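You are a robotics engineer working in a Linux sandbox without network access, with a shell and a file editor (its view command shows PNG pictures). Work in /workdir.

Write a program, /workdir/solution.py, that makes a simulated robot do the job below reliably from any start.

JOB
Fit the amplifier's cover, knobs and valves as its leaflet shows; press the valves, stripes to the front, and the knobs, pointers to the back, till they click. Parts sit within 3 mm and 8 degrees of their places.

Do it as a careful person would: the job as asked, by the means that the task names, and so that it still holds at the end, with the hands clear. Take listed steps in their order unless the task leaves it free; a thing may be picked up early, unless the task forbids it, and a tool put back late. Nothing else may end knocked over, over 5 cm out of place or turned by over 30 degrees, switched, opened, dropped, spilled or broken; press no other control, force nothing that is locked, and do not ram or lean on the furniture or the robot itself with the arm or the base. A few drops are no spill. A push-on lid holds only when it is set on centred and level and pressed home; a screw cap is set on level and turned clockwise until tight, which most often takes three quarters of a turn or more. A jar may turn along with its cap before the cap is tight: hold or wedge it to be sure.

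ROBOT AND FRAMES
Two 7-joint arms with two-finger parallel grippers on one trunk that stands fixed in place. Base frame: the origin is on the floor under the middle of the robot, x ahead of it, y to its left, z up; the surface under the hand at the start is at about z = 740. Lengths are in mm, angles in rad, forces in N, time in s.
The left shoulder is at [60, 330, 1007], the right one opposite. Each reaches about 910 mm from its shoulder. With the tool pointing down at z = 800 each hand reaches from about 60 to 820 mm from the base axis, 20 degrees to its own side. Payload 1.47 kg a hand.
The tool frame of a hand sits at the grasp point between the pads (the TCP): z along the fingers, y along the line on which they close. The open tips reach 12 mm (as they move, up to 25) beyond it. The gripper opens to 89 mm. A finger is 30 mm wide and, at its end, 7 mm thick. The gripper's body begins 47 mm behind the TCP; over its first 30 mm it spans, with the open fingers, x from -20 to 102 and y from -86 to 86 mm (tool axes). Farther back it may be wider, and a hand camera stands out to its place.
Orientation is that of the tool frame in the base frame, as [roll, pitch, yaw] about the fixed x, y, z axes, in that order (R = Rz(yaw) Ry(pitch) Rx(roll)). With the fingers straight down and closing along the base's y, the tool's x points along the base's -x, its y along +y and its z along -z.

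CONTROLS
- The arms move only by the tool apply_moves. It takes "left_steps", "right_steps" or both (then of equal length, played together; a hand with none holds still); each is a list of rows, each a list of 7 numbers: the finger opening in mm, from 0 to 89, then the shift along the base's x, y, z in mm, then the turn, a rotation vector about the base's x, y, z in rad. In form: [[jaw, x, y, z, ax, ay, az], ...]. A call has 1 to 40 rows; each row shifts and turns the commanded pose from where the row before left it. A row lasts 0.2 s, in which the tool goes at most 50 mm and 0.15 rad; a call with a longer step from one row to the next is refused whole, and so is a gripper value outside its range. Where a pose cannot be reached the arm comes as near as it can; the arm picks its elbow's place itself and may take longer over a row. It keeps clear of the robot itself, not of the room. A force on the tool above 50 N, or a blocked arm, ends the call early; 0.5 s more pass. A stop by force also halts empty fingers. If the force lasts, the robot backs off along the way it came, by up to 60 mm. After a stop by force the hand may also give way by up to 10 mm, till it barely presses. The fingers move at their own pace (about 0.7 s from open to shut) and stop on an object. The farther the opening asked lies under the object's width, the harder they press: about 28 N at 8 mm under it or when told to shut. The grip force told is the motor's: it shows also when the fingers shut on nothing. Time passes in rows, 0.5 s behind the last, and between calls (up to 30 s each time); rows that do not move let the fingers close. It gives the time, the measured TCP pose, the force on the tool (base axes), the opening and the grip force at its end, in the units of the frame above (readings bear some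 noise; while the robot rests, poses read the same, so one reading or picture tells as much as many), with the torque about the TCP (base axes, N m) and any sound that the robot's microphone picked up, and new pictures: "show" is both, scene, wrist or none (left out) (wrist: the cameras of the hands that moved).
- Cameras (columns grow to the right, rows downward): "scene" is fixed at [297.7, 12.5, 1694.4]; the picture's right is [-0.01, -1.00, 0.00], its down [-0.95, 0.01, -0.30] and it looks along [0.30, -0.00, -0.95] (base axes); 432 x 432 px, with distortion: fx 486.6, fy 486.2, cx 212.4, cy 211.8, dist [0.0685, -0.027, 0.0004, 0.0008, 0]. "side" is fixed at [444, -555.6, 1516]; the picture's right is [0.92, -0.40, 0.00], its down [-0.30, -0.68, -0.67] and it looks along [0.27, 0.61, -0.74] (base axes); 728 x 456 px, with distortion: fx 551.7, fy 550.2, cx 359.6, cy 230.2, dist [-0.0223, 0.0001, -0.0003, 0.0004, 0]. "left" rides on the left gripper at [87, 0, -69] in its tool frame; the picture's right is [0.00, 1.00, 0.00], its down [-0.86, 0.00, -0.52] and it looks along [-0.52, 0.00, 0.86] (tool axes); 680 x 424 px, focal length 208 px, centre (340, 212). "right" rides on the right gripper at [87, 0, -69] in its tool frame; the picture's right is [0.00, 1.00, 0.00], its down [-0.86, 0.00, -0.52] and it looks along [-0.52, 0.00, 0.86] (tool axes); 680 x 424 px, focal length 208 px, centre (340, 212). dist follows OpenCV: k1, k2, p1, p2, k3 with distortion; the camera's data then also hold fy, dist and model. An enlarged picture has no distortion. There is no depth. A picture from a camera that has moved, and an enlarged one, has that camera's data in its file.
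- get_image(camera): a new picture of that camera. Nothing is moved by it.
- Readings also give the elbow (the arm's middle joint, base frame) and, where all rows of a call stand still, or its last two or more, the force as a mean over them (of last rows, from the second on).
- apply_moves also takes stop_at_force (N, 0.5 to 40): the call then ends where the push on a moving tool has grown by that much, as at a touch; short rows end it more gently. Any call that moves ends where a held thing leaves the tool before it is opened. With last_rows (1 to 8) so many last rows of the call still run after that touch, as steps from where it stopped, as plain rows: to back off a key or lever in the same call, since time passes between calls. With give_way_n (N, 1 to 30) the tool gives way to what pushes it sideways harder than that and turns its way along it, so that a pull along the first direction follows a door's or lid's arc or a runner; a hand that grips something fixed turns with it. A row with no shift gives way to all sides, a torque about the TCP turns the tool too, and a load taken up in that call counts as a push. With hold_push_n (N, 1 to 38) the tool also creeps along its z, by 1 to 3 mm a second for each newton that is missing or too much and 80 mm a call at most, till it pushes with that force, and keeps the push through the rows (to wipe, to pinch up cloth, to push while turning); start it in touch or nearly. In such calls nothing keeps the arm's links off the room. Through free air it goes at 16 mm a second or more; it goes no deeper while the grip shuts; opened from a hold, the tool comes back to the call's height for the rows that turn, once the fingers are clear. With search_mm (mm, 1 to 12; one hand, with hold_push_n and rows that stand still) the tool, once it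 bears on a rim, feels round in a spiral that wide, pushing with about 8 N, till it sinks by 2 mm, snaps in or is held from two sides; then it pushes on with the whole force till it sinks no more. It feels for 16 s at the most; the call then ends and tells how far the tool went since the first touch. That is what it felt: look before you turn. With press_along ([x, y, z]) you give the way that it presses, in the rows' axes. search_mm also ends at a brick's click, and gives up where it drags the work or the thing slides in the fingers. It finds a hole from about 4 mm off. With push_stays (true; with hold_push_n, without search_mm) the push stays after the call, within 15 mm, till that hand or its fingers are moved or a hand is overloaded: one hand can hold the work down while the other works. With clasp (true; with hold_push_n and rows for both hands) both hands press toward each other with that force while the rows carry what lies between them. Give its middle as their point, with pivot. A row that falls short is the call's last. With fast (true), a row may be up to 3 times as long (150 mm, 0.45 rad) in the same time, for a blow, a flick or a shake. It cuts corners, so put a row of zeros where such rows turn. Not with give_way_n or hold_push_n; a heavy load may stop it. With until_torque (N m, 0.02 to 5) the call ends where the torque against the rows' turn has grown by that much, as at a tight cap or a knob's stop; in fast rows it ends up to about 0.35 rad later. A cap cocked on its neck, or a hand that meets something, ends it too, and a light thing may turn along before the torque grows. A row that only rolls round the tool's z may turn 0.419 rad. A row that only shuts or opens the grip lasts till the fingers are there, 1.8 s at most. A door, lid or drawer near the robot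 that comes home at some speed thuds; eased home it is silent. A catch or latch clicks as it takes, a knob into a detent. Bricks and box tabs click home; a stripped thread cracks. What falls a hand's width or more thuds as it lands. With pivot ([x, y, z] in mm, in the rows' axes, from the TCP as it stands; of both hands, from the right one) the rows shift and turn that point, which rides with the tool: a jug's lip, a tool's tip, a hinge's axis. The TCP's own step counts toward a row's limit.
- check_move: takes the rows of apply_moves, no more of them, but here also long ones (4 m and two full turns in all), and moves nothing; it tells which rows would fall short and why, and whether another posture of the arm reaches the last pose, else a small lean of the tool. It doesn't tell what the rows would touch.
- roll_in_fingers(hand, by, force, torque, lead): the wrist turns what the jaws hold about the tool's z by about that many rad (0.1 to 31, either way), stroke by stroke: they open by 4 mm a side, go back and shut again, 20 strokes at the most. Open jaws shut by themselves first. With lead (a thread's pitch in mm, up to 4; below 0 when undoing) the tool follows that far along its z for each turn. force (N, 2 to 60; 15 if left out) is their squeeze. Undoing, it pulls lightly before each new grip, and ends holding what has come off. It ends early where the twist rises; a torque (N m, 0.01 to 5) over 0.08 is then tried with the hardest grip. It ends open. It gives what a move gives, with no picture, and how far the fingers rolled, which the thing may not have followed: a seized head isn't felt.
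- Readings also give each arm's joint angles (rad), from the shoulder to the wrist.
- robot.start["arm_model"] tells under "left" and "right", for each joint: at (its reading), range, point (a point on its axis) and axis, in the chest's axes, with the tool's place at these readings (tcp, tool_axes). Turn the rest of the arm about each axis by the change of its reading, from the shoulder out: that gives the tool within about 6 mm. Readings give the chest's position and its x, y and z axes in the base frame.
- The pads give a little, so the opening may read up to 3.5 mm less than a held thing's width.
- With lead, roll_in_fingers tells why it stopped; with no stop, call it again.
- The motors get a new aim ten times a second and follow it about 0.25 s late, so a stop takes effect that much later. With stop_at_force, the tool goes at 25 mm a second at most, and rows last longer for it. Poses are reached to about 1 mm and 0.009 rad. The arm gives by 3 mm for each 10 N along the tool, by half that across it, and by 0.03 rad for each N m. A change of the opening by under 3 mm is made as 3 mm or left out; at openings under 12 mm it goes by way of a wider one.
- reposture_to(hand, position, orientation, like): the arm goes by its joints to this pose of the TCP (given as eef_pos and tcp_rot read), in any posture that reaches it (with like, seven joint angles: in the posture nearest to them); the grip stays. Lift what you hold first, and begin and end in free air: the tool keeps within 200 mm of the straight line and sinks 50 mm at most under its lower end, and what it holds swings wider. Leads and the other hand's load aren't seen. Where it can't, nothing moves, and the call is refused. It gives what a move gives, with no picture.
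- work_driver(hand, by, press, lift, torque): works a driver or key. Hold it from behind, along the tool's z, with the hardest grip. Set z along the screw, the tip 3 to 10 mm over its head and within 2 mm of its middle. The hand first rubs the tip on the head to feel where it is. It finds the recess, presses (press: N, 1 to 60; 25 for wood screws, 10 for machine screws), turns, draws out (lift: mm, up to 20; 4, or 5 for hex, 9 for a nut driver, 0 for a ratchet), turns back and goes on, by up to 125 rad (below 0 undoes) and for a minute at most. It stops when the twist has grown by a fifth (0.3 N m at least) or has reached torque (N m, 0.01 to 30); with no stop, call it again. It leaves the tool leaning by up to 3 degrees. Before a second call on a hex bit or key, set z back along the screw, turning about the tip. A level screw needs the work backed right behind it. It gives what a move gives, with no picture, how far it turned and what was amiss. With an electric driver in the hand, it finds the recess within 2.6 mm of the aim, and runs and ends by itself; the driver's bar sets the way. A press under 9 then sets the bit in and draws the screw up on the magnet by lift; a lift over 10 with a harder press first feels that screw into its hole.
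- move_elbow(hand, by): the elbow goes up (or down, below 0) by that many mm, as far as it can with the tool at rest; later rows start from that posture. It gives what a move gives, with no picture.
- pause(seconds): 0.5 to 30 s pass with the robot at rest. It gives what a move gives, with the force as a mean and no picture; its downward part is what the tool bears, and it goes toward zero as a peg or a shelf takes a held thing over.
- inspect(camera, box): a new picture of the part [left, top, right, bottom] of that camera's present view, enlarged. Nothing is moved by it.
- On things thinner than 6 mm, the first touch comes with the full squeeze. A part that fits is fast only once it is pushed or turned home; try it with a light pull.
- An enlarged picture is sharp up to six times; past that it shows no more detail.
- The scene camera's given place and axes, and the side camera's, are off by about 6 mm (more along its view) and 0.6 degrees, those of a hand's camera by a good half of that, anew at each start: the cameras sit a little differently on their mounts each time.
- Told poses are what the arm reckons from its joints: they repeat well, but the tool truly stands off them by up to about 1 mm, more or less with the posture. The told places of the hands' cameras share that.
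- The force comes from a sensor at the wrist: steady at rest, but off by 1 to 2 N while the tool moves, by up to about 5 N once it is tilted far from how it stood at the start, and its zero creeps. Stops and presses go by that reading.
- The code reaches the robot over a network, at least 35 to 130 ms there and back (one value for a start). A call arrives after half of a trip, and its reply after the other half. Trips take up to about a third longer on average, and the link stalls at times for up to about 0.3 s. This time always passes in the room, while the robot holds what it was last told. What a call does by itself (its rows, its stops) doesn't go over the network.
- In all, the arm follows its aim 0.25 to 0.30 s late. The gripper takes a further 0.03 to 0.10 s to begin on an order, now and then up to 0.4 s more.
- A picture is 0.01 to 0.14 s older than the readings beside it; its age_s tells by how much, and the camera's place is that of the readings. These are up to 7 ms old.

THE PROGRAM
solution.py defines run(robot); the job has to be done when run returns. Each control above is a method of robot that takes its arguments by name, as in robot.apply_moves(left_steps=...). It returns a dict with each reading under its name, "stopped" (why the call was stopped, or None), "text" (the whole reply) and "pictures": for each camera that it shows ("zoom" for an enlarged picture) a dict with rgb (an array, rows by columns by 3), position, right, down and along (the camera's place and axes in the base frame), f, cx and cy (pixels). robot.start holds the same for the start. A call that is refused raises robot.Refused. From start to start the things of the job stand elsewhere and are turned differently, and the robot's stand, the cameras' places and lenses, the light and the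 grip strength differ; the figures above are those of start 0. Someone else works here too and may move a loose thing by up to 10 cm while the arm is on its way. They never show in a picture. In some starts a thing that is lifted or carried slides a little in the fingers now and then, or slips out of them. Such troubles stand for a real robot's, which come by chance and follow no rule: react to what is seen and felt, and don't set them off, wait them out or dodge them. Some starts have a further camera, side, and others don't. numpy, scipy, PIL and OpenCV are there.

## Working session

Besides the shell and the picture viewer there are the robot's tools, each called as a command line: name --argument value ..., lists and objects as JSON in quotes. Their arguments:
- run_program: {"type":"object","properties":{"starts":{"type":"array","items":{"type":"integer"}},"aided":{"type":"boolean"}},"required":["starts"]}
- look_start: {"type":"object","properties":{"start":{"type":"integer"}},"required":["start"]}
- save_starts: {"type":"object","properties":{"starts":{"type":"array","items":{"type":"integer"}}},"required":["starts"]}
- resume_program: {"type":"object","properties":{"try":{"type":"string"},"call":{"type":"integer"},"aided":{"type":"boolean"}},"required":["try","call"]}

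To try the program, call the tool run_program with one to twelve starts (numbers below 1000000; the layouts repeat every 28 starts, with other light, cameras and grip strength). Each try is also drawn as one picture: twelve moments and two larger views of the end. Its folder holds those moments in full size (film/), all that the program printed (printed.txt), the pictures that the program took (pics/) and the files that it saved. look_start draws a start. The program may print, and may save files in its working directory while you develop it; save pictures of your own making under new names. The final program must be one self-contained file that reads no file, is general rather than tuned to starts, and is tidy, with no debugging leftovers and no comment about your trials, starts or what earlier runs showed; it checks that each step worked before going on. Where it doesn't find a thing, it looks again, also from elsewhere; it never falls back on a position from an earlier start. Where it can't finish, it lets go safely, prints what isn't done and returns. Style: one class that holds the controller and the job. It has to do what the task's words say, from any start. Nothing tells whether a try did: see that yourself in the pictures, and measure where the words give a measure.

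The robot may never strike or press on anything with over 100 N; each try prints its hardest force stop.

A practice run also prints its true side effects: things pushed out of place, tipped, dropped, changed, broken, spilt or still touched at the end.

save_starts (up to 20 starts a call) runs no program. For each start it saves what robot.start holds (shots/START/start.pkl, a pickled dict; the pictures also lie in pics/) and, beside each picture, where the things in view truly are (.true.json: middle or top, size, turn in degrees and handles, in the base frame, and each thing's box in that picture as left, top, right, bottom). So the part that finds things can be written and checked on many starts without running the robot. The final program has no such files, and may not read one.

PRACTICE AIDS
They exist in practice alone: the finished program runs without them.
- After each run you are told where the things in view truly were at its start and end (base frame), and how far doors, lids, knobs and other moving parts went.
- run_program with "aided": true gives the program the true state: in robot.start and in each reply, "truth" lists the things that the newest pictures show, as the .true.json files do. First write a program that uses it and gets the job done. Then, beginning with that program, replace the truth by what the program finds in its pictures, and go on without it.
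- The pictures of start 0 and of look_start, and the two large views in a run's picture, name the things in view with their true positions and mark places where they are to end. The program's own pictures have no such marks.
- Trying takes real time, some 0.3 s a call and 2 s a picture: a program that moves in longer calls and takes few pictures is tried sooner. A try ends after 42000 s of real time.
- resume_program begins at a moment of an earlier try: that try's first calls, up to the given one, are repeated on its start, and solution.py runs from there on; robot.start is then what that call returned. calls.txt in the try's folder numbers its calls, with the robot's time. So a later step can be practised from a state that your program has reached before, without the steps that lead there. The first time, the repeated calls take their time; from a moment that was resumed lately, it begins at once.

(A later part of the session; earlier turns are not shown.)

```bash
cd /workdir && ls && wc -l src/*.py dev/*.py
```

```text
dev
pics
runs
shots
solution.py
src
start0
view
  211 src/0_head.py
  133 src/1_arm.py
  148 src/2_plan.py
  268 src/3_see.py
   39 dev/base.py
   19 dev/cam.py
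   24 dev/collect1.py
   67 dev/geo1.py
   45 dev/geo2.py
   51 dev/geo3.py
   18 dev/lay.py
   11 dev/mont.py
   19 dev/off.py
   27 dev/plantest.py
   20 dev/t_survey.py
 1100 total
```

```bash
cd /workdir && cat src/0_head.py src/1_arm.py
```

```text
"""Fits the valve amplifier's cover, knobs and valves in the order of its leaflet.

Things are found by matching the edges of their models in the pictures: roughly with the
scene camera, exactly with the camera of the hand that handles them. Each grasp is planned
for both ends of its way, and each part is pressed in straight until it clicks.

Lengths are in mm, angles in rad, forces in N. A pose is a 4 x 4 matrix. The amplifier's
frame has its origin under its middle and its front towards -y. A part's frame has its origin
in the middle of the face it sits on, and is parallel to the amplifier's once it is fitted.
"""

import itertools
from types import SimpleNamespace as Record

import cv2
import numpy as np
from scipy.spatial.transform import Rotation

DEG = np.pi / 180
TURN = 2 * np.pi
TABLE = 740.0
SIDES = {"left": 1, "right": -1}

# half, radius, height: outer shape. lead: how far it slides onto its seat. stem: what sticks
# out under its origin. rest: its origin's height where it waits. It is gripped `grip` above
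# its origin, `bite` behind the fingertips, with no corner of a finger lower than `floor`.
# A valve has a base of radius `base`, and a pale disc inside its glass at the height `disc`.
KINDS = {
    "cover": Record(half=(28, 25), radius=0, height=46.6, lead=42, stem=0, rest=0,
                    grip=36, bite=14, floor=12),
    "knob": Record(half=(0, 0), radius=12.3, height=16.3, lead=11, stem=0, rest=0,
                   grip=9, bite=5, floor=3),
    "large valve": Record(half=(0, 0), radius=19, height=78, lead=10, stem=10, rest=16,
                          grip=42, bite=11, floor=19, base=16, disc=56.7),
    "small valve": Record(half=(0, 0), radius=10.4, height=53, lead=10, stem=10, rest=16,
                          grip=31, bite=11, floor=18, base=11.5, disc=38.5),
    "rectifier valve": Record(half=(0, 0), radius=13, height=62, lead=10, stem=10, rest=16,
                              grip=37, bite=14, floor=18, base=14, disc=45.3),
}
AMPLIFIER, FINGERS = "amplifier", "fingers"
DECK, SOCKET_TOP = 44.0, 55.0
SEATS = (
    ("cover", 0, 36, DECK),
    ("knob", -70, -46, DECK), ("knob", 70, -46, DECK),
    ("large valve", -62, 30, SOCKET_TOP), ("large valve", 62, 30, SOCKET_TOP),
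    ("small valve", -40, -18, SOCKET_TOP), ("small valve", 40, -18, SOCKET_TOP),
    ("rectifier valve", 0, -42, SOCKET_TOP),
)
TOOL_DOWN = np.diag([-1.0, 1.0, -1.0, 1.0])
# How much wider than a part the fingers stand before they take it and after they leave it.
TAKING_PLAY, LEAVING_PLAY = 14.0, 7.0


def pose_of(shift=(0, 0, 0), turn=(0, 0, 0)):
    """The pose with this position and this rotation vector."""
    pose = np.eye(4)
    pose[:3, :3] = cv2.Rodrigues(np.array(turn, float))[0]
    pose[:3, 3] = shift
    return pose


def upright(x=0.0, y=0.0, z=0.0, yaw=0.0):
    return pose_of((x, y, z), (0, 0, yaw))


def raised(pose, by):
    return upright(z=by) @ pose


def inverse(pose):
    return np.linalg.inv(pose)


def carry(pose, points):
    """Points given in a pose's frame, in the frame that the pose is given in."""
    return np.asarray(points, float) @ pose[:3, :3].T + pose[:3, 3]


def step_between(start, goal):
    """Shift and rotation vector, in fixed axes, that lead from one pose to another."""
    turn = Rotation.from_matrix(goal[:3, :3] @ start[:3, :3].T).as_rotvec()
    return np.r_[goal[:3, 3] - start[:3, 3], turn]


def stepped(pose, step):
    result = pose_of(turn=step[3:]) @ pose
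    result[:3, 3] = pose[:3, 3] + step[:3]
    return result


def yaw_of(pose):
    return np.arctan2(pose[1, 0], pose[0, 0])


def wrapped(angle):
    return (angle + np.pi) % TURN - np.pi


def length(vectors):
    return np.linalg.norm(vectors, axis=-1)


def block(pose, half, top, radius=0.0, bottom=0.0):
    """A solid along a pose's z: a rectangle with these half sides, widened by `radius`."""
    return Record(frame=inverse(pose), half=np.array(half, float), radius=radius,
                  bottom=bottom, top=top)


def gap(solid, points):
    """How far points are from a solid; below zero inside it."""
    local = carry(solid.frame, points)
    beyond = np.abs(local[..., :2]) - solid.half
    aside = length(np.maximum(beyond, 0)) + np.minimum(beyond.max(-1), 0) - solid.radius
    along = np.maximum(local[..., 2] - solid.top, solid.bottom - local[..., 2])
    return np.maximum(aside, along)


def hides(solid, eye, points):
    """Which points a solid hides from an eye."""
    start = carry(solid.frame, eye)
    rays = carry(solid.frame, points) - start + 1e-9
    reach = solid.half + solid.radius
    ends = (np.array([[*-reach, solid.bottom], [*reach, solid.top]])[:, None] - start) / rays
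    enter, leave = ends.min(0).max(-1), ends.max(0).min(-1)
    if solid.radius:
        flat = (rays[:, :2] ** 2).sum(1)
        middle = -rays[:, :2] @ start[:2] / flat
        spread = middle ** 2 - (start[:2] @ start[:2] - solid.radius ** 2) / flat
        spread = np.sqrt(np.maximum(spread, 0))
        enter, leave = np.maximum(enter, middle - spread), np.minimum(leave, middle + spread)
    return np.maximum(enter, 0) < np.minimum(leave, 1 - 4 / length(rays))


# A model's outline is an array of edge points. Each row holds the point, the edge's direction,
# the way to the edge's inner side, and whether that side is LIGHT or DARK beside the other.
LIGHT, DARK, EITHER = 1, -1, 0


def stroke(start, end, inward, tone, count):
    points = np.linspace(start, end, 2 * count + 1)[1::2]
    way = np.subtract(end, start)
    return np.c_[points, np.tile([*way / length(way), *inward, tone], (count, 1))]


def ring(centre, radius, tone, count):
    angles = (np.arange(count) + 0.5) * TURN / count
    out = np.c_[np.cos(angles), np.sin(angles), np.zeros(count)]
    return np.c_[centre + radius * out, np.cross([0, 0, 1], out), -out, np.full(count, tone)]


def bar(start, end, aside, tone, count):
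    """A painted bar from start to end, with `aside` leading from its middle to one side."""
    start, end, aside = (np.array(vector, float) for vector in (start, end, aside))
    return np.vstack([stroke(start + aside, end + aside, -aside, tone, count),
                      stroke(start - aside, end - aside, aside, tone, count),
                      stroke(start - aside / 2, start + aside / 2, end - start, tone, 2)])


def facing(edges, eye):
    """Which points of a ring lie on the side of their cylinder that an eye sees."""
    return ((edges[:, :3] - eye) * edges[:, 6:9]).sum(1) > 0


def flanks(eye, low, high, count):
    """The two sides of a dark drum between two (radius, height) rims, as an eye sees them."""
    sides = []
    for side in (-1, 1):
        angle = np.arctan2(eye[1], eye[0]) + side * np.arccos(min(1, low[0] / length(eye[:2])))
        out = np.array([np.cos(angle), np.sin(angle), 0])
        ends = [radius * out + (0, 0, height) for radius, height in (low, high)]
        sides.append(stroke(*ends, -out, DARK, count))
    return np.vstack(sides)


def box_outline(eye, centre, half, count):
    """The edges that bound a dark box as an eye sees it."""
    edges = []
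    axes = np.diag(np.array(half, float))
    for along, one, other in ((0, 1, 2), (1, 2, 0), (2, 0, 1)):
        for faces in itertools.product((axes[one], -axes[one]), (axes[other], -axes[other])):
            middle = centre + faces[0] + faces[1]
            if ((eye - middle) @ faces[0] > 0) != ((eye - middle) @ faces[1] > 0):
                ends = middle - 0.92 * axes[along], middle + 0.92 * axes[along]
                edges.append(stroke(*ends, centre - middle, DARK, count))
    return np.vstack(edges)


def carry_edges(pose, edges):
    turn = pose[:3, :3].T
    return np.c_[carry(pose, edges[:, :3]), edges[:, 3:6] @ turn, edges[:, 6:9] @ turn, edges[:, 9]]


class AmplifierFitter:
    """The controller of both arms, and the job."""

    def __init__(self, robot):
        self.robot = robot
        self.reading = robot.start
        self.first_tools = {hand: self.tool(hand) for hand in SIDES}
        self.aim = dict(self.first_tools)
        self.jaw = {hand: 89.0 for hand in SIDES}
        self.arms = {hand: self.measure_arm(hand) for hand in SIDES}
        self.working_hand = None
        self.mounts = {}
        self.clutter = None
        self.holders = []
        self.amplifier = None
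        self.parts = []
        self.seats = [Record(kind=kind, pose=upright(x, y, z), filled=False)
                      for kind, x, y, z in SEATS]

    # ---------------------------------------------------------------- the arms

    def tool(self, hand):
        turn = Rotation.from_euler("xyz", self.reading[hand + "_tcp_rot"]).as_rotvec()
        return pose_of(self.reading[hand + "_eef_pos"], turn)

    def force(self, hand):
        return np.array(self.reading[hand + "_contact_force"], float)

    def opening(self, hand):
        return float(self.reading[hand + "_grip_width"])

    def measure_arm(self, hand):
        """The shoulder's place and the lengths that decide what an arm reaches."""
        model = self.robot.start["arm_model"][hand]
        shoulder, elbow, wrist = (np.array(model["point"][joint]) for joint in (0, 3, 5))
        to_tool = np.array(model["tcp"]) - wrist
        along = abs(to_tool @ model["axis"][6])
        return Record(shoulder=shoulder + self.robot.start["chest position"],
                      span=length(elbow - shoulder) + length(wrist - elbow),
                      along=along, aside=np.sqrt(to_tool @ to_tool - along ** 2))

    def posture(self, hand, tools):
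        """Reach to spare, and the wrist's winding (0 to a full turn), at these tool poses."""
        arm = self.arms[hand]
        local = np.einsum("...ji,...j->...i", tools[..., :3, :3], tools[..., :3, 3] - arm.shoulder)
        stretch = np.hypot(local[..., 2] - arm.along, length(local[..., :2]) - arm.aside)
        return arm.span - stretch, np.arctan2(-local[..., 1], -local[..., 0]) % TURN

    def bearing(self, hand, position):
        offset = position[:2] - self.arms[hand].shoulder[:2]
        return np.arctan2(offset[1], offset[0])

    def hanging(self, hand, position, winding):
        """The tool pointing down. At a winding of 0 its camera is on the shoulder's side."""
        return upright(*position, self.bearing(hand, np.asarray(position)) + winding) @ TOOL_DOWN

    def within_reach(self, hand, tool):
        """The same pose, leaning outwards as far as is needed to reach it."""
        bearing = self.bearing(hand, tool[:3, 3])
        lean = 0.5 * DEG * np.array([0, 0, 0, np.sin(bearing), -np.cos(bearing), 0])
        for _ in range(120):
            if self.posture(hand, tool)[0] >= 10:
                break
            tool = stepped(tool, lean)
        return tool

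    def lean_and_winding(self, hand, tool, near):
        """A tool's orientation as a lean and the winding of the hanging pose that was leant."""
        axis = np.cross([0, 0, -1], tool[:3, 2])
        lean = axis * np.arccos(np.clip(-tool[2, 2], -1, 1)) / max(length(axis), 1e-9)
        heading = yaw_of(pose_of(turn=-lean) @ tool @ TOOL_DOWN)
        return np.r_[lean, near + wrapped(heading - self.bearing(hand, tool[:3, 3]) - near)]

    def send(self, hand, steps, **options):
        """Plays steps, and tells whether all of them ran."""
        rows = [[float(value) for value in (self.jaw[hand], *step)] for step in steps]
        for first in range(0, len(rows), 40):
            options[hand + "_steps"] = rows[first:first + 40]
            self.reading = self.robot.apply_moves(**options)
            if self.reading["stopped"]:
                return False
        return True

    def follow(self, hand, poses, pace=35.0, **options):
        """Leads the tool through poses. Half of what it ends off by is made up next time."""
        steps = []
        for start, goal in zip([self.aim[hand]] + poses, poses):
            step = step_between(start, goal)
            count = int(max(length(step[:3]) / pace, length(step[3:]) / 0.145)) + 1
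            steps += [step / count] * count
        arrived = self.send(hand, steps + [np.zeros(6)], **options)
        miss = step_between(poses[-1], self.tool(hand))
        self.aim[hand] = stepped(poses[-1], miss / 2) if arrived else self.tool(hand)
        return arrived

    def feel_to(self, hand, goal, limit=6.0):
        """Goes straight to a pose unless something is touched, and tells whether it arrived."""
        step = step_between(self.aim[hand], goal)
        shares = np.linspace(0, 1, int(length(step[:3]) / 12) + 2)[1:]
        poses = [self.within_reach(hand, stepped(self.aim[hand], step * share)) for share in shares]
        return self.follow(hand, poses, pace=3.0, stop_at_force=limit)

    def rise(self, hand, by, pace=15.0):
        heights = np.linspace(0, by, int(by / 12) + 2)[1:]
        poses = [self.within_reach(hand, raised(self.aim[hand], height)) for height in heights]
        return self.follow(hand, poses, pace)

    def travel(self, hand, goal):
        """Goes up, across and down to a pose in free air, never past the wrist's stop."""
        start = self.aim[hand]
        wrist = np.pi + SIDES[hand] * self.reading[hand + "_joint angles"][6]
        first = np.r_[start[:3, 3], self.lean_and_winding(hand, start, wrist)]
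        last = np.r_[goal[:3, 3], self.lean_and_winding(hand, goal, self.posture(hand, goal)[1])]
        corners = np.array([first, first, last, last])
        corners[1:3, 2] = max(first[2], last[2])
        poses = []
        for here, there in zip(corners, corners[1:]):
            way = there - here
            count = int(np.ceil(max(length(way[:3]) / 28, length(way[3:]) / 0.1) - 0.1))
            for place in np.linspace(here, there, count + 1)[1:]:
                tool = stepped(self.hanging(hand, place[:3], place[6]), np.r_[0, 0, 0, place[3:6]])
                poses.append(self.within_reach(hand, tool))
        return self.follow(hand, poses[:-1] + [self.within_reach(hand, goal)])

    def set_jaw(self, hand, opening):
        self.jaw[hand] = float(np.clip(opening, 0, 89))
        self.send(hand, [np.zeros(6)] * 2)

    def park(self, hand):
        """Takes an empty hand to its own side, out of the other's way and the cameras' view."""
        self.rise(hand, max(0.0, TABLE + 200 - self.aim[hand][2, 3]), pace=35.0)
        place = self.arms[hand].shoulder + (300, 170 * SIDES[hand], 20)
        wrist = np.clip(self.reading[hand + "_joint angles"][6], -2.0, 2.0)
        self.travel(hand, self.hanging(hand, place, np.pi + SIDES[hand] * wrist))
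        self.lift_elbow(hand)
        if self.working_hand == hand:
            self.working_hand = None

    def lift_elbow(self, hand):
        """Brings an elbow that has swung aside back over the line from shoulder to tool."""
        bearing = self.bearing(hand, self.tool(hand)[:3, 3])
        elbow = np.array(self.reading[hand + "_elbow"]) - self.arms[hand].shoulder
        if abs(elbow @ (-np.sin(bearing), np.cos(bearing), 0)) > 70:
            self.reading = self.robot.move_elbow(hand=hand, by=250)

    def use(self, hand):
        if self.working_hand not in (None, hand):
            self.park(self.working_hand)
        self.working_hand = hand
        if hand not in self.mounts:
            self.calibrate(hand)
```

```bash
cd /workdir && cat src/2_plan.py src/3_see.py
```

```text
    # ---------------------------------------------------------------- room for the hand

    @staticmethod
    def fingertip(opening):
        """How far the fingers reach beyond the TCP; they swing on links of 55 mm."""
        return np.sqrt(55 ** 2 - (opening / 2 - 9) ** 2) - 31.0

    def gripper_boxes(self, opening):
        """The gripper as boxes in the tool frame, each as its spans in x, y and z."""
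        pad, tip = opening / 2, self.fingertip(opening)
        finger = [((-16, 16), (pad, pad + 7), (tip - 41, tip)),
                  ((-8, 8), (pad + 7, pad + 14), (tip - 41, tip - 8)),
                  ((-15, 15), (pad + 2, pad + 20), (tip - 56, tip - 37)),
                  ((-9, 9), (pad + 15, pad + 35), (tip - 68, tip - 49)),
                  ((-8, 8), (50, 62 + 0.27 * opening), (-80, -43))]
        other = [(x, (-y[1], -y[0]), z) for x, y, z in finger]
        body = [((-26, 26), (-52, 52), (-90, -47)), ((-58, 70), (-20, 20), (-120, -80))]
        camera = [((70, 104), (-15, 15), (-88, -50))]
        return np.array(finger + other + body + camera, float)

    def gripper_points(self, opening):
        """Points on the gripper, densest on the faces that lead as it comes down."""
        points = []
        for x, y, z in self.gripper_boxes(opening):
            across = [np.linspace(*span, int((span[1] - span[0]) / 11) + 2) for span in (x, y)]
            points += itertools.product(*across, z[1:])
            points += itertools.product(x, y, (z[0], z.mean()))
        return np.array(points)

    @staticmethod
    def solid_of(kind, pose):
        shape = KINDS[kind]
        return block(pose, shape.half, shape.height, shape.radius)

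    def amplifier_solids(self, pose):
        solids = [block(pose, (95, 68), DECK), block(pose @ upright(y=36), (25, 22), 86)]
        for seat in self.seats:
            if "valve" in seat.kind:
                radius = KINDS[seat.kind].base + 2
                solids.append(block(pose @ seat.pose, (0, 0), 0, radius, DECK - SOCKET_TOP))
            if seat.filled:
                solids.append(self.solid_of(seat.kind, pose @ seat.pose))
        return solids

    def solids(self, but=None):
        """All that is known to stand on the table."""
        loose = [self.solid_of(part.kind, part.pose) for part in self.parts if part is not but]
        amplifier = [] if self.amplifier is None else self.amplifier_solids(self.amplifier)
        return loose + amplifier + self.holders

    def clutter_depth(self, points):
        """How far points lie inside the ground that other people's things take up."""
        if self.clutter is None:
            return np.full(points.shape[:-1], -100.0)
        cells = np.rint((points[..., :2] - self.clutter.corner) / self.clutter.cell).astype(int)
        cells = np.clip(cells, 0, np.array(self.clutter.depth.shape) - 1)
        return self.clutter.depth[cells[..., 0], cells[..., 1]]

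    def crowding(self, tools, opening, but):
        """A cost for each tool pose that grows as the gripper comes near to anything."""
        points = np.einsum("nij,mj->nmi", tools[:, :3, :3], self.gripper_points(opening))
        points += tools[:, None, :3, 3]
        room = np.min([gap(solid, points).min(1) for solid in self.solids(but)], axis=0)
        depth, height = self.clutter_depth(points), points[..., 2] - TABLE
        intrusion = np.minimum(depth + 15, 110 + 1.5 * np.maximum(depth, 0) - height).max(1)
        cost = 0.25 * np.maximum(8 - room, 0) ** 2 + 0.4 * np.clip(intrusion, 0, 60)
        return np.where((room < 1) | (height.min(1) < 0.5), np.inf, cost)

    def clear_height(self, start, goal, but=None):
        """The height above which the hand and its load pass freely between two places."""
        line = np.linspace(start[:2], goal[:2], 12)
        heights = TABLE + np.arange(0, 160, 4.0)
        points = np.array([[(*place, height) for place in line] for height in heights])
        top = TABLE + (100 if self.clutter_depth(points[0]).max() > -70 else 30)
        for solid in self.solids(but):
            wide = Record(**{**vars(solid), "radius": solid.radius + 60})
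            met = gap(wide if solid.frame[2, 2] > 0.9 else solid, points).min(1) <= 2
            top = max([top, *heights[met]])
        return top + 16

    def hover(self, tool, floor, opening, load=()):
        """The pose straight above a tool pose at which hand and load are above a height."""
        points = np.vstack([self.gripper_points(opening), np.reshape(load, (-1, 3))])
        return raised(tool, max(0.0, floor - carry(tool, points)[:, 2].min()))

    # ---------------------------------------------------------------- choosing a grasp

    @staticmethod
    def width_of(kind, grasp):
        """A part's width between the fingers; a grasp is the tool's pose in the part's frame."""
        shape = KINDS[kind]
        if shape.radius:
            return 2 * shape.radius
        return (2 * shape.half[0], 2 * shape.half[1], shape.height)[np.abs(grasp[:3, 1]).argmax()]

    def grasps(self, kind):
        """Grasps from above, from all sides and leaning more or less."""
        shape = KINDS[kind]
        grasps = []
        for side in np.arange(0, 360, 10 if shape.radius else 90) * DEG:
            tip = self.fingertip(self.width_of(kind, upright(yaw=side)))
            for lean in np.array([0, -7, 7, -14, 14, -21, 21, -28, 28, -36, 36]) * DEG:
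                corner = shape.bite * np.cos(lean) + 16 * abs(np.sin(lean))
                contact = upright(z=max(shape.grip, shape.floor + corner), yaw=side)
                grasps.append(contact @ pose_of(turn=(0, lean, 0)) @ TOOL_DOWN
                              @ upright(z=shape.bite - tip))
        return np.array(grasps)

    @staticmethod
    def awkwardness(kind, grasps):
        """A cost for leaning grasps, and for those whose camera doesn't see a valve's stripe."""
        cost = (np.arccos(np.clip(-grasps[:, 2, 2], -1, 1)) / (11 * DEG)) ** 2
        if "valve" in kind:
            off_stripe = np.abs(np.arctan2(grasps[:, 0, 0], -grasps[:, 1, 0]))
            cost += np.interp(off_stripe / DEG, (0, 40, 70), (0, 0.5, 6))
        return cost

    def end_costs(self, part, pose, grasps, play, lift):
        """For each hand, what each grasp costs with the part at a pose and `lift` above it."""
        tools = pose @ grasps
        widths = np.array([self.width_of(part.kind, grasp) for grasp in grasps])
        crowding = np.zeros(len(grasps))
        for width in set(widths):
            crowding[widths == width] = self.crowding(tools[widths == width], width + play, part)
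        costs = {}
        for hand in SIDES:
            spare, winding = self.posture(hand, tools)
            spare = np.minimum(spare, self.posture(hand, raised(tools, lift))[0])
            to_stop = (np.pi - np.abs(winding - np.pi)) / DEG
            strain = np.interp(spare, (11, 20, 45), (9, 3, 0))
            strain += np.interp(to_stop, (20, 45), (4, 0))
            costs[hand] = np.where((spare < 11) | (to_stop < 20), np.inf, crowding + strain)
        return costs

    def plan(self, part, goal, grasps=None):
        """The cheapest hand and grasp that bring a part from where it is to a pose."""
        grasps = self.grasps(part.kind) if grasps is None else grasps
        taking = self.end_costs(part, part.pose, grasps, TAKING_PLAY, 20)
        leaving = self.end_costs(part, goal, grasps, LEAVING_PLAY, KINDS[part.kind].lead + 10)
        plans = []
        for hand in SIDES:
            swing = self.posture(hand, goal @ grasps)[1] - self.posture(hand, part.pose @ grasps)[1]
            costs = taking[hand] + leaving[hand] + self.awkwardness(part.kind, grasps)
            costs += 0.3 * np.abs(swing) + (hand != self.working_hand)
            best = costs.argmin()
            plans.append(Record(cost=costs[best], hand=hand, grasp=grasps[best], goal=goal))
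        return min(plans, key=lambda plan: plan.cost)

    # ---------------------------------------------------------------- what things look like

    def outline(self, kind, eye, view):
        """A thing's edges in its own frame, as an eye at a place in that frame sees them."""
        if kind == AMPLIFIER:
            return self.amplifier_outline(eye, view)
        if kind == FINGERS:
            return self.finger_outline(view.opening)
        shape = KINDS[kind]
        if kind == "cover":
            half = np.array([*shape.half, shape.height / 2])
            return box_outline(eye, half * (0, 0, 1), half - 0.3, 10)
        if kind == "knob":
            foot, top = ring((0, 0, 0.2), 13, DARK, 40), ring((0, 0, 15.9), 11, DARK, 36)
            return np.vstack([foot[facing(foot, eye) == (eye[2] > 0)],
                              top[facing(top, eye) != (eye[2] > 16)],
                              flanks(eye, (11.6, 8), (11.1, 15), 3)])
        foot = ring((0, 0, 0.2), shape.base, DARK, 48)
        disc = ring((0, 0, shape.disc), 0.72 * shape.base, EITHER, 32)
        disc[disc[:, 6:8] @ eye[:2] < -0.7 * length(eye[:2]), 9] = LIGHT
        return np.vstack([foot[facing(foot, eye) == (eye[2] > 0)], disc,
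                          flanks(eye, (shape.base, 1), (shape.base, 15), 5)])

    @staticmethod
    def mark_outline(kind, eye):
        """The edges of a knob's pointer or a valve's stripe, if it faces the eye."""
        if kind == "knob" and eye[2] > 40:
            return bar((0, 2, 16.3), (0, 10.5, 16.3), (1, 0, 0), LIGHT, 7)
        if "valve" in kind:
            front = -KINDS[kind].base - 0.25
            if front - eye[1] > 0.25 * length(eye[:2]):
                return bar((0, front, 15.7), (0, front, 1), (1.8, 0, 0), LIGHT, 7)
        return np.zeros((0, 10))

    def amplifier_outline(self, eye, view):
        edges = []
        for side in (-1, 1):
            edges += [stroke((85 * side, -64, DECK), (85 * side, 64, DECK), (side, 0, 0), DARK, 14),
                      bar((70 * side, -23.5, DECK), (70 * side, -30.5, DECK), (1.4, 0, 0), DARK, 3)]
        for seat in self.seats:
            centre = seat.pose[:3, 3]
            if seat.filled:
                edges.append(carry_edges(seat.pose, self.outline(seat.kind, eye - centre, view))[::2])
            elif seat.kind == "cover":
                edges.append(box_outline(eye, centre + (0, 0, 20), (24.5, 21.5, 20), 5))
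            elif "valve" in seat.kind:
                base = KINDS[seat.kind].base
                edges += [ring(centre - (0, 0, 0.5), base + 1.9, LIGHT, 16),
                          ring(centre, 3.7, DARK, 12)]
                if view.focal / length(eye) > 1.6:
                    pins = ring(centre, 0.62 * base, DARK, 8)[:, :3]
                    edges += [ring(pin, 1.15, DARK, 4) for pin in pins]
        return np.vstack(edges)

    def finger_outline(self, opening):
        pad, tip = opening / 2, self.fingertip(opening)
        one = np.vstack([
            stroke((-14.7, pad, tip - 30), (-14.7, pad, tip - 5), (1, 0, 0), DARK, 14),
            stroke((-11, pad, tip - 0.4), (11, pad, tip - 0.4), (0, 0, -1), DARK, 14),
            stroke((16, pad + 7, tip - 15), (16, pad + 7, tip - 4), (0, -1, 0), DARK, 10),
            stroke((14.5, pad + 2.5, tip), (14.5, pad + 6.5, tip), (0, 0, -1), DARK, 8)])
        return np.vstack([one, carry_edges(np.diag([1, -1, 1, 1]), one)])

    # ---------------------------------------------------------------- pictures

    @staticmethod
    def view_of(picture):
        pose = np.eye(4)
        pose[:3] = np.array([picture[key] for key in ("right", "down", "along", "position")]).T
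        colours = picture["rgb"].astype(np.float32)
        return Record(pose=pose, focal=picture["f"], centre=np.array([picture["cx"], picture["cy"]]),
                      shade=0.7 * colours[..., 1] + 0.3 * colours[..., 2], slopes={},
                      size=np.array(colours.shape[1::-1]), gripper=[])

    @staticmethod
    def project(view, points):
        local = (points - view.pose[:3, 3]) @ view.pose[:3, :3]
        return view.centre + view.focal * local[..., :2] / np.maximum(local[..., 2:], 1)

    def look(self, camera, point, radius):
        """An enlarged view of what lies within a radius of a point; None if it is out of sight."""
        whole = self.view_of(self.robot.start["pictures"][camera])
        if camera in SIDES:
            whole.pose = self.tool(camera) @ self.mounts[camera]
        corners = self.project(whole, point + radius * np.vstack([np.eye(3), -np.eye(3)]))
        low = np.maximum(corners.min(0), 0)
        high = np.minimum(corners.max(0), whole.size)
        if (high - low).min() < 16:
            return None
        reply = self.robot.inspect(camera=camera, box=[int(value) for value in (*low, *high)])
        view = self.view_of(reply["pictures"]["zoom"])
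        if camera in SIDES:
            tool = self.tool(camera)
            view.pose, view.opening = tool @ self.mounts[camera], self.opening(camera)
            view.gripper = [block(tool @ upright(x.mean(), y.mean()), (np.ptp(x) / 2, np.ptp(y) / 2),
                                  z[1], bottom=z[0])
                            for x, y, z in self.gripper_boxes(view.opening)[:-2]]
        return view

    @staticmethod
    def slopes(view, blur):
        """The picture's gradient at about this blur, as the share by which an edge darkens it."""
        blur = 2 ** (round(2 * np.log2(max(blur, 0.7))) / 2)
        if blur not in view.slopes:
            shade = cv2.GaussianBlur(view.shade, (0, 0), blur)
            level = cv2.GaussianBlur(view.shade, (0, 0), 4 * blur + 6) + 15
            view.slopes[blur] = np.dstack(np.gradient(shade)[::-1]) * (2.5 * blur / level)[..., None]
        return view.slopes[blur]

    @staticmethod
    def sample(image, pixels):
        return cv2.remap(image, pixels.astype(np.float32), None, cv2.INTER_LINEAR)

    # ---------------------------------------------------------------- matching models

    def edges_seen(self, view, kind, pose, screens=(), body=True, mark=False):
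        """A thing's edges in the base frame, less those that the gripper or screens hide."""
        eye = view.pose[:3, 3]
        own_eye = carry(inverse(pose), eye)
        edges = [self.outline(kind, own_eye, view)] if body else []
        edges += [self.mark_outline(kind, own_eye)] if mark else []
        edges = carry_edges(pose, np.vstack(edges))
        for solid in [*screens, *view.gripper] if kind != FINGERS else []:
            edges = edges[~hides(solid, eye, edges[:, :3])]
        return edges

    def inward_normals(self, view, edges):
        pixels = self.project(view, edges[:, :3])
        along = self.project(view, edges[:, :3] + 0.01 * edges[:, 3:6]) - pixels
        inward = self.project(view, edges[:, :3] + 0.01 * edges[:, 6:9]) - pixels
        normals = along[:, ::-1] * (-1, 1) / (length(along)[:, None] + 1e-12)
        return normals * np.sign((normals * inward).sum(1))[:, None]

    @staticmethod
    def scale(view, pose):
        """Pixels to the millimetre at a pose."""
        return view.focal / max(20.0, (pose[:3, 3] - view.pose[:3, 3]) @ view.pose[:3, 2])

    def scan(self, view, edges, shifts, blur):
        """How well the edges lie on the picture's, from -1 to 1, after each of these shifts."""
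        if len(edges) < 6:
            return np.full(len(shifts), -1.0)
        pixels = self.project(view, edges[:, :3] + shifts[:, None])
        slopes = self.sample(self.slopes(view, blur), pixels)
        agree = ((slopes * self.inward_normals(view, edges)).sum(-1) / (length(slopes) + 0.03)) ** 3
        tones = edges[:, 9]
        return np.where(tones == EITHER, 1.3 * np.abs(agree) - 0.3, tones * agree).mean(1)

    def trace(self, view, edges, reach):
        """For each model edge, the nearest fitting edge of the picture within `reach` pixels."""
        pixels, normals = self.project(view, edges[:, :3]), self.inward_normals(view, edges)
        offsets = np.linspace(-reach, reach, 41)
        slopes = self.sample(self.slopes(view, reach / 5),
                             pixels[:, None] + offsets[:, None] * normals[:, None])
        across = (slopes * normals[:, None]).sum(-1)
        across = np.where(edges[:, 9:] == EITHER, np.abs(across), edges[:, 9:] * across)
        across = cv2.GaussianBlur(across, (0, 1), 10 / reach)
        peaks = (across > np.roll(across, 1, 1)) & (across >= np.roll(across, -1, 1))
        peaks &= (across > 0.04) & (across > 0.8 * length(slopes))
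        peaks[:, [0, -1]] = False
        merit = peaks * np.sqrt(np.abs(across)) * np.exp(-(offsets / reach) ** 2)
        return Record(pixels=pixels, normals=normals, offsets=offsets[merit.argmax(1)],
                      found=peaks.any(1))

    def fit(self, view, kind, pose, slack, reach, pivot=None, screens=(), mark=False):
        """Moves a model onto the picture's edges from up to `reach` mm away.

        `slack` tells how far it is likely to be off along and about the pivot's axes. Gives the
        pose and the share of the model's edges that the picture bears out.
        """
        pivot = pose if pivot is None else pivot
        start, slack = inverse(pivot) @ pose, np.array(slack) * (1, 1, 1, DEG, DEG, DEG)
        scale = self.scale(view, pose)
        finest = max(2.0, 0.9 * scale)
        change = np.zeros(6)

        def posed(amounts):
            return pivot @ pose_of(*np.split(amounts * slack, 2)) @ start

        for span in [*np.geomspace(max(reach * scale, finest), finest, 5), finest]:
            edges = self.edges_seen(view, kind, pose, screens, mark=mark)
            if len(edges) < 12:
                return Record(pose=pose, quality=0.0)
            traced = self.trace(view, edges, span)
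            points = carry(inverse(pose), edges[:, :3])
            targets = traced.pixels + traced.offsets[:, None] * traced.normals
            for leeway in (span, span / 2, span / 4):
                trials = [posed(change + nudge) for nudge in np.vstack([np.zeros(6), 1e-3 * np.eye(6)])]
                moved = self.project(view, np.array([carry(trial, points) for trial in trials]))
                misses = ((moved - targets) * traced.normals).sum(-1)
                effect = (misses[1:] - misses[0]) / 1e-3
                weights = traced.found / (1 + (misses[0] / leeway) ** 2) ** 2 / (span / 3) ** 2
                change -= np.linalg.solve(effect * weights @ effect.T + np.eye(6),
                                          effect * weights @ misses[0] + change)
            pose = posed(change)
        borne_out = traced.found & (np.abs(misses[0]) < 0.45 * finest)
        return Record(pose=pose, quality=borne_out.sum() / max(len(edges), 36))

    def seek(self, view, kind, centre, radius, screens=(), count=3):
        """The best matches of an upright thing within a radius of a place, the best first."""
        step, yaws = {AMPLIFIER: (5, range(0, 360, 5)), "cover": (3.5, range(0, 180, 10))}.get(
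            kind, (2, [0]))
        height = TABLE + (0 if kind == AMPLIFIER else KINDS[kind].rest)
        distance = length(view.pose[:3, 3] - (*centre[:2], height))
        tiles = int(np.ceil(radius / (distance * step / 25)))
        half = radius / tiles
        shifts = np.array(list(itertools.product(*[np.arange(-half, half, step) + step / 2] * 2, [0])))
        guesses = []
        for tile in itertools.product(np.linspace(half - radius, radius - half, tiles), repeat=2):
            for yaw in yaws:
                pose = upright(*centre[:2] + tile, height, yaw * DEG)
                scores = self.scan(view, self.edges_seen(view, kind, pose)[::2], shifts,
                                   0.45 * step * self.scale(view, pose))
                for _ in range(2):
                    best = shifts[scores.argmax()]
                    guesses.append((scores.max(), upright(*best) @ pose))
                    scores[length(shifts - best) < 15] = -1
        chosen = []
        for _, pose in sorted(guesses, key=lambda guess: -guess[0]):
            apart = [step_between(pose, other) for other in chosen]
            if all(length(way[:3]) > 3 * step or abs(way[5]) > 25 * DEG for way in apart):
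                chosen.append(pose)
            if len(chosen) == count:
                break
        slack = (8, 8, 0, 0, 0, 8 * (len(yaws) > 1))
        matches = [self.fit(view, kind, pose, slack, step, screens=[
            *screens, *(self.amplifier_solids(pose) if kind == AMPLIFIER else [])]) for pose in chosen]
        return sorted(matches, key=lambda match: -match.quality)

    def find_mark(self, view, kind, pose, screens=()):
        """A round part's pose turned about its axis onto its mark; None if that isn't seen."""
        trials = [pose @ upright(yaw=yaw) for yaw in np.arange(0, 360, 3) * DEG]
        blur = 0.35 * self.scale(view, pose)
        scores = [self.scan(view, self.edges_seen(view, kind, trial, body=False, mark=True),
                            np.zeros((1, 3)), blur)[0] for trial in trials]
        best = trials[int(np.argmax(scores))]
        if max(scores) < 0.5 or len(self.edges_seen(view, kind, best, screens, False, True)) < 10:
            return None
        return self.fit(view, kind, best, (0.2, 0.2, 0, 0, 0, 5), 0, screens=screens, mark=True).pose

    def calibrate(self, hand):
        """Finds how a hand's camera really sits: from the level amplifier and from the fingers."""
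        told = self.view_of(self.robot.start["pictures"][hand]).pose
        self.mounts[hand] = inverse(self.first_tools[hand]) @ told
        self.jaw[hand] = 89.0
        middle = carry(self.amplifier, (0, 0, DECK))
        self.go_and_see(hand, middle, self.posture(hand, self.aim[hand])[1], 190)
        tool, view = self.tool(hand), self.look(hand, middle, 125)
        match = self.seek(view, AMPLIFIER, middle, 35)[0]
        screens = self.amplifier_solids(match.pose)
        match = self.fit(view, AMPLIFIER, match.pose, (5, 5, 5, 1, 1, 2), 3, screens=screens)
        if match.quality > 0.5:
            level = pose_of(turn=np.cross(match.pose[:3, 2], (0, 0, 1)) @ view.pose[:3, :3])
            self.mounts[hand] = self.mounts[hand] @ level
        for opening in (89, 55):
            self.set_jaw(hand, opening)
            view = self.look(hand, carry(tool, (0, 0, 5)), 60)
            shifts = np.array(list(itertools.product(np.arange(-9, 9.1, 1.5), repeat=3)))
            scores = self.scan(view, self.edges_seen(view, FINGERS, tool), shifts, 3)
            start = upright(*shifts[scores.argmax()]) @ tool
            match = self.fit(view, FINGERS, start, (3, 3, 3, 0, 0, 0.3), 1.5)
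            self.mounts[hand] = inverse(match.pose) @ view.pose

    def go_and_see(self, hand, point, winding, height):
        """Brings the empty hand over a point so that its camera sees it from the side."""
        winding = np.clip(winding, 40 * DEG, 320 * DEG)
        return self.travel(hand, self.hanging(hand, (*point[:2], TABLE + height), winding))
```

```bash
cd /workdir && cat dev/off.py dev/t_survey.py dev/collect1.py dev/mont.py dev/plantest.py; ls runs | tail -30
```

```text
import json,glob,pickle,sys,time,os
exec(''.join(open(f).read() for f in sorted(glob.glob('src/*.py'))))
np.set_printoptions(precision=2,suppress=True,linewidth=200)
NAME={'transformer cover':'cover','control knob':'knob','valve amplifier':AMPLIFIER}
START=pickle.load(open('shots/0/start.pkl','rb'))
def fitter(): return AmplifierFitter(Record(start=START))
def views(d):
    L=pickle.load(open(d+'/log.pkl','rb'))
    V=[Record(**{**v,'shade':v['shade'].astype(np.float32),'slopes':{}}) for v in L['log']]
    return V,L
def overlay(f,v,items,sc=1):
    im=cv2.cvtColor(cv2.resize(np.clip(v.shade,0,255).astype(np.uint8),None,fx=sc,fy=sc),cv2.COLOR_GRAY2BGR)
    for e in items:
        if not len(e): continue
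        t=f.trace(v,e,max(2,0.9*f.scale(v,upright(*e[0,:3]))))
        for u,ok in zip((f.project(v,e[:,:3])+.5)*sc-.5,t.found): cv2.circle(im,(int(round(u[0])),int(round(u[1]))),1 if sc>1 or v.size[0]>500 else 0,(0,255,0) if ok else (0,0,255),-1)
    return im
sys.path.insert(0,'dev')
from mont import mont
exec(open('dev/off.py').read())
for d in sorted(glob.glob('runs/01[12]_*')):
    V,L=views(d); f=fitter(); o=[]; t0=time.time()
    T={}
    for t in L['truth']: T.setdefault(NAME.get(t['name'],t['name']),[]).append(t)
    ms=f.seek(V[0],AMPLIFIER,np.array([570.,90]),380,count=6)
    a=T[AMPLIFIER][0]; off=ms[0].pose[:2,3]-a['centre'][:2]
    print(d[5:],'amp',off.round(0),round(wrapped(yaw_of(ms[0].pose)-a['yaw']*DEG)/DEG,1),[round(float(m.quality),2) for m in ms[:2]],round(time.time()-t0,1),end=' | ')
    for k in KINDS:
        ms=sorted([m for v in V[1:7] for m in f.seek(v,k,np.array(v.point,float),155)],key=lambda m:-m.quality)
        u=[]
        for m in ms:
            if all(length(m.pose[:2,3]-x.pose[:2,3])>20 for x in u): u.append(m)
        s=''
        for m in u[:len(T[k])+1]:
            dd=[length(m.pose[:2,3]-off-t['centre'][:2]) for t in T[k]]
            ok=min(dd)<7 and (k!='cover' or abs(wrapped(2*(yaw_of(m.pose)-T[k][0]['yaw']*DEG)))<0.2)
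            s+=f"{m.quality*100:.0f}{'' if ok else 'x'} "
        print(k[0],s,end='')
    print(round(time.time()-t0,1))

import pickle
def run(robot):
    f=AmplifierFitter(robot); log=[]
    look=f.look
    def look2(camera,point,radius):
        v=look(camera,np.array(point,float),radius)
        if v is not None:
            log.append(dict(camera=camera,point=point,radius=radius,tool=f.tool(camera) if camera in SIDES else None,**{k:(x.astype(np.float16) if k=='shade' else x) for k,x in vars(v).items() if k!='slopes'}))
        return v
    f.look=look2
    for h in SIDES:
        j=f.reading[h+'_joint angles']; f.park(h); print(h,j,f.reading[h+'_joint angles'],f.reading[h+'_eef_pos'],f.reading['stopped'])
    f.look('scene',(570,90,760),480)
    for x in (425,715):
        for y in (-220,90,400): f.look('scene',(x,y,770),185)
    truth=robot.get_image(camera='scene')['truth']
    t=[t for t in truth if t['name']=='valve amplifier'][0]
    f.amplifier=upright(t['centre'][0]+8,t['centre'][1]-8,740,t['yaw']*DEG)
    for h in SIDES:
        if length(f.amplifier[:2,3]-f.arms[h].shoulder[:2])<800:
            f.use(h); print(h,f.reading[h+'_joint angles'],f.mounts[h][:3,3].round(2))
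            p=robot.get_image(camera=h); print((inverse(f.tool(h))@f.view_of(p['pictures'][h]).pose)[:3,3].round(2),(inverse(f.first_tools[h])@f.view_of(robot.start['pictures'][h]).pose)[:3,3].round(2))
    pickle.dump(dict(log=log,truth=truth,truth2=p['truth']),open('log.pkl','wb'))
import cv2,sys,numpy as np
def mont(files,out,cols=3,scale=1.0):
    ims=[cv2.imread(f) if isinstance(f,str) else f for f in files]
    h=max(i.shape[0] for i in ims); w=max(i.shape[1] for i in ims)
    ims=[cv2.copyMakeBorder(i,0,h-i.shape[0],0,w-i.shape[1],cv2.BORDER_CONSTANT) for i in ims]
    while len(ims)%cols: ims.append(np.zeros_like(ims[0]))
    m=np.vstack([np.hstack(ims[i:i+cols]) for i in range(0,len(ims),cols)])
    if scale!=1: m=cv2.resize(m,None,fx=scale,fy=scale,interpolation=cv2.INTER_AREA if scale<1 else cv2.INTER_CUBIC)
    cv2.imwrite(out,m)
if __name__=='__main__':
    mont(sys.argv[4:],sys.argv[1],int(sys.argv[2]),float(sys.argv[3]))
import json,glob,pickle,sys,time
exec(''.join(open(f'src/{n}.py').read() for n in('0_head','1_arm','2_plan')))
NAME={'transformer cover':'cover','control knob':'knob'}
def things(s):
    th=[]
    for f in glob.glob(f'shots/{s}/pics/*.true.json'):
        for t in json.load(open(f))['things']:
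            if not any(u['name']==t['name'] and u['centre']==t['centre'] for u in th): th.append(t)
    return th
if __name__=='__main__':
  for s in range(28):
    t0=time.time()
    f=AmplifierFitter(Record(start=pickle.load(open(f'shots/{s}/start.pkl','rb'))))
    for t in things(s):
        k=NAME.get(t['name'],t['name'])
        if k=='valve amplifier': f.amplifier=upright(*t['centre'][:2],740,t['yaw']*DEG)
        if k in KINDS: f.parts.append(Record(kind=k,pose=upright(*t['centre'][:2],740+KINDS[k].rest,t['yaw']*DEG)))
    o=[]
    for k in KINDS:
        while any(not x.filled and x.kind==k for x in f.seats):
            P=[p for p in f.parts if p.kind==k]; S=[x for x in f.seats if x.kind==k and not x.filled]
            pl={(i,j):f.plan(p,f.amplifier@x.pose) for i,p in enumerate(P) for j,x in enumerate(S)}
            perm=min(itertools.permutations(range(len(S))),key=lambda q:sum(min(pl[i,j].cost,999) for i,j in enumerate(q)))
            i,j=min(enumerate(perm),key=lambda ij:pl[ij].cost); p=pl[i,j]
            o.append(f"{k[0]}{p.hand[0].upper()}{p.cost:.0f}/{np.degrees(np.arcsin(p.grasp[2,0])):.0f}"+(f"/{np.degrees(np.arctan2(p.grasp[0,0],-p.grasp[1,0])):.0f}" if 'valve' in k else ''))
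            f.working_hand=p.hand; S[j].filled=True; f.parts=[q for q in f.parts if q is not P[i]]
    print(s,' '.join(o),round(time.time()-t0,1))
003_start4
004_start4
005_start2
006_start2
007_start2
008_start2
009_start2
010_start2
011_start12
011_start2
012_start57
012_start59
012_start62
012_start64
012_start65
012_start66
012_start71
012_start75
012_start82
012_start83
```

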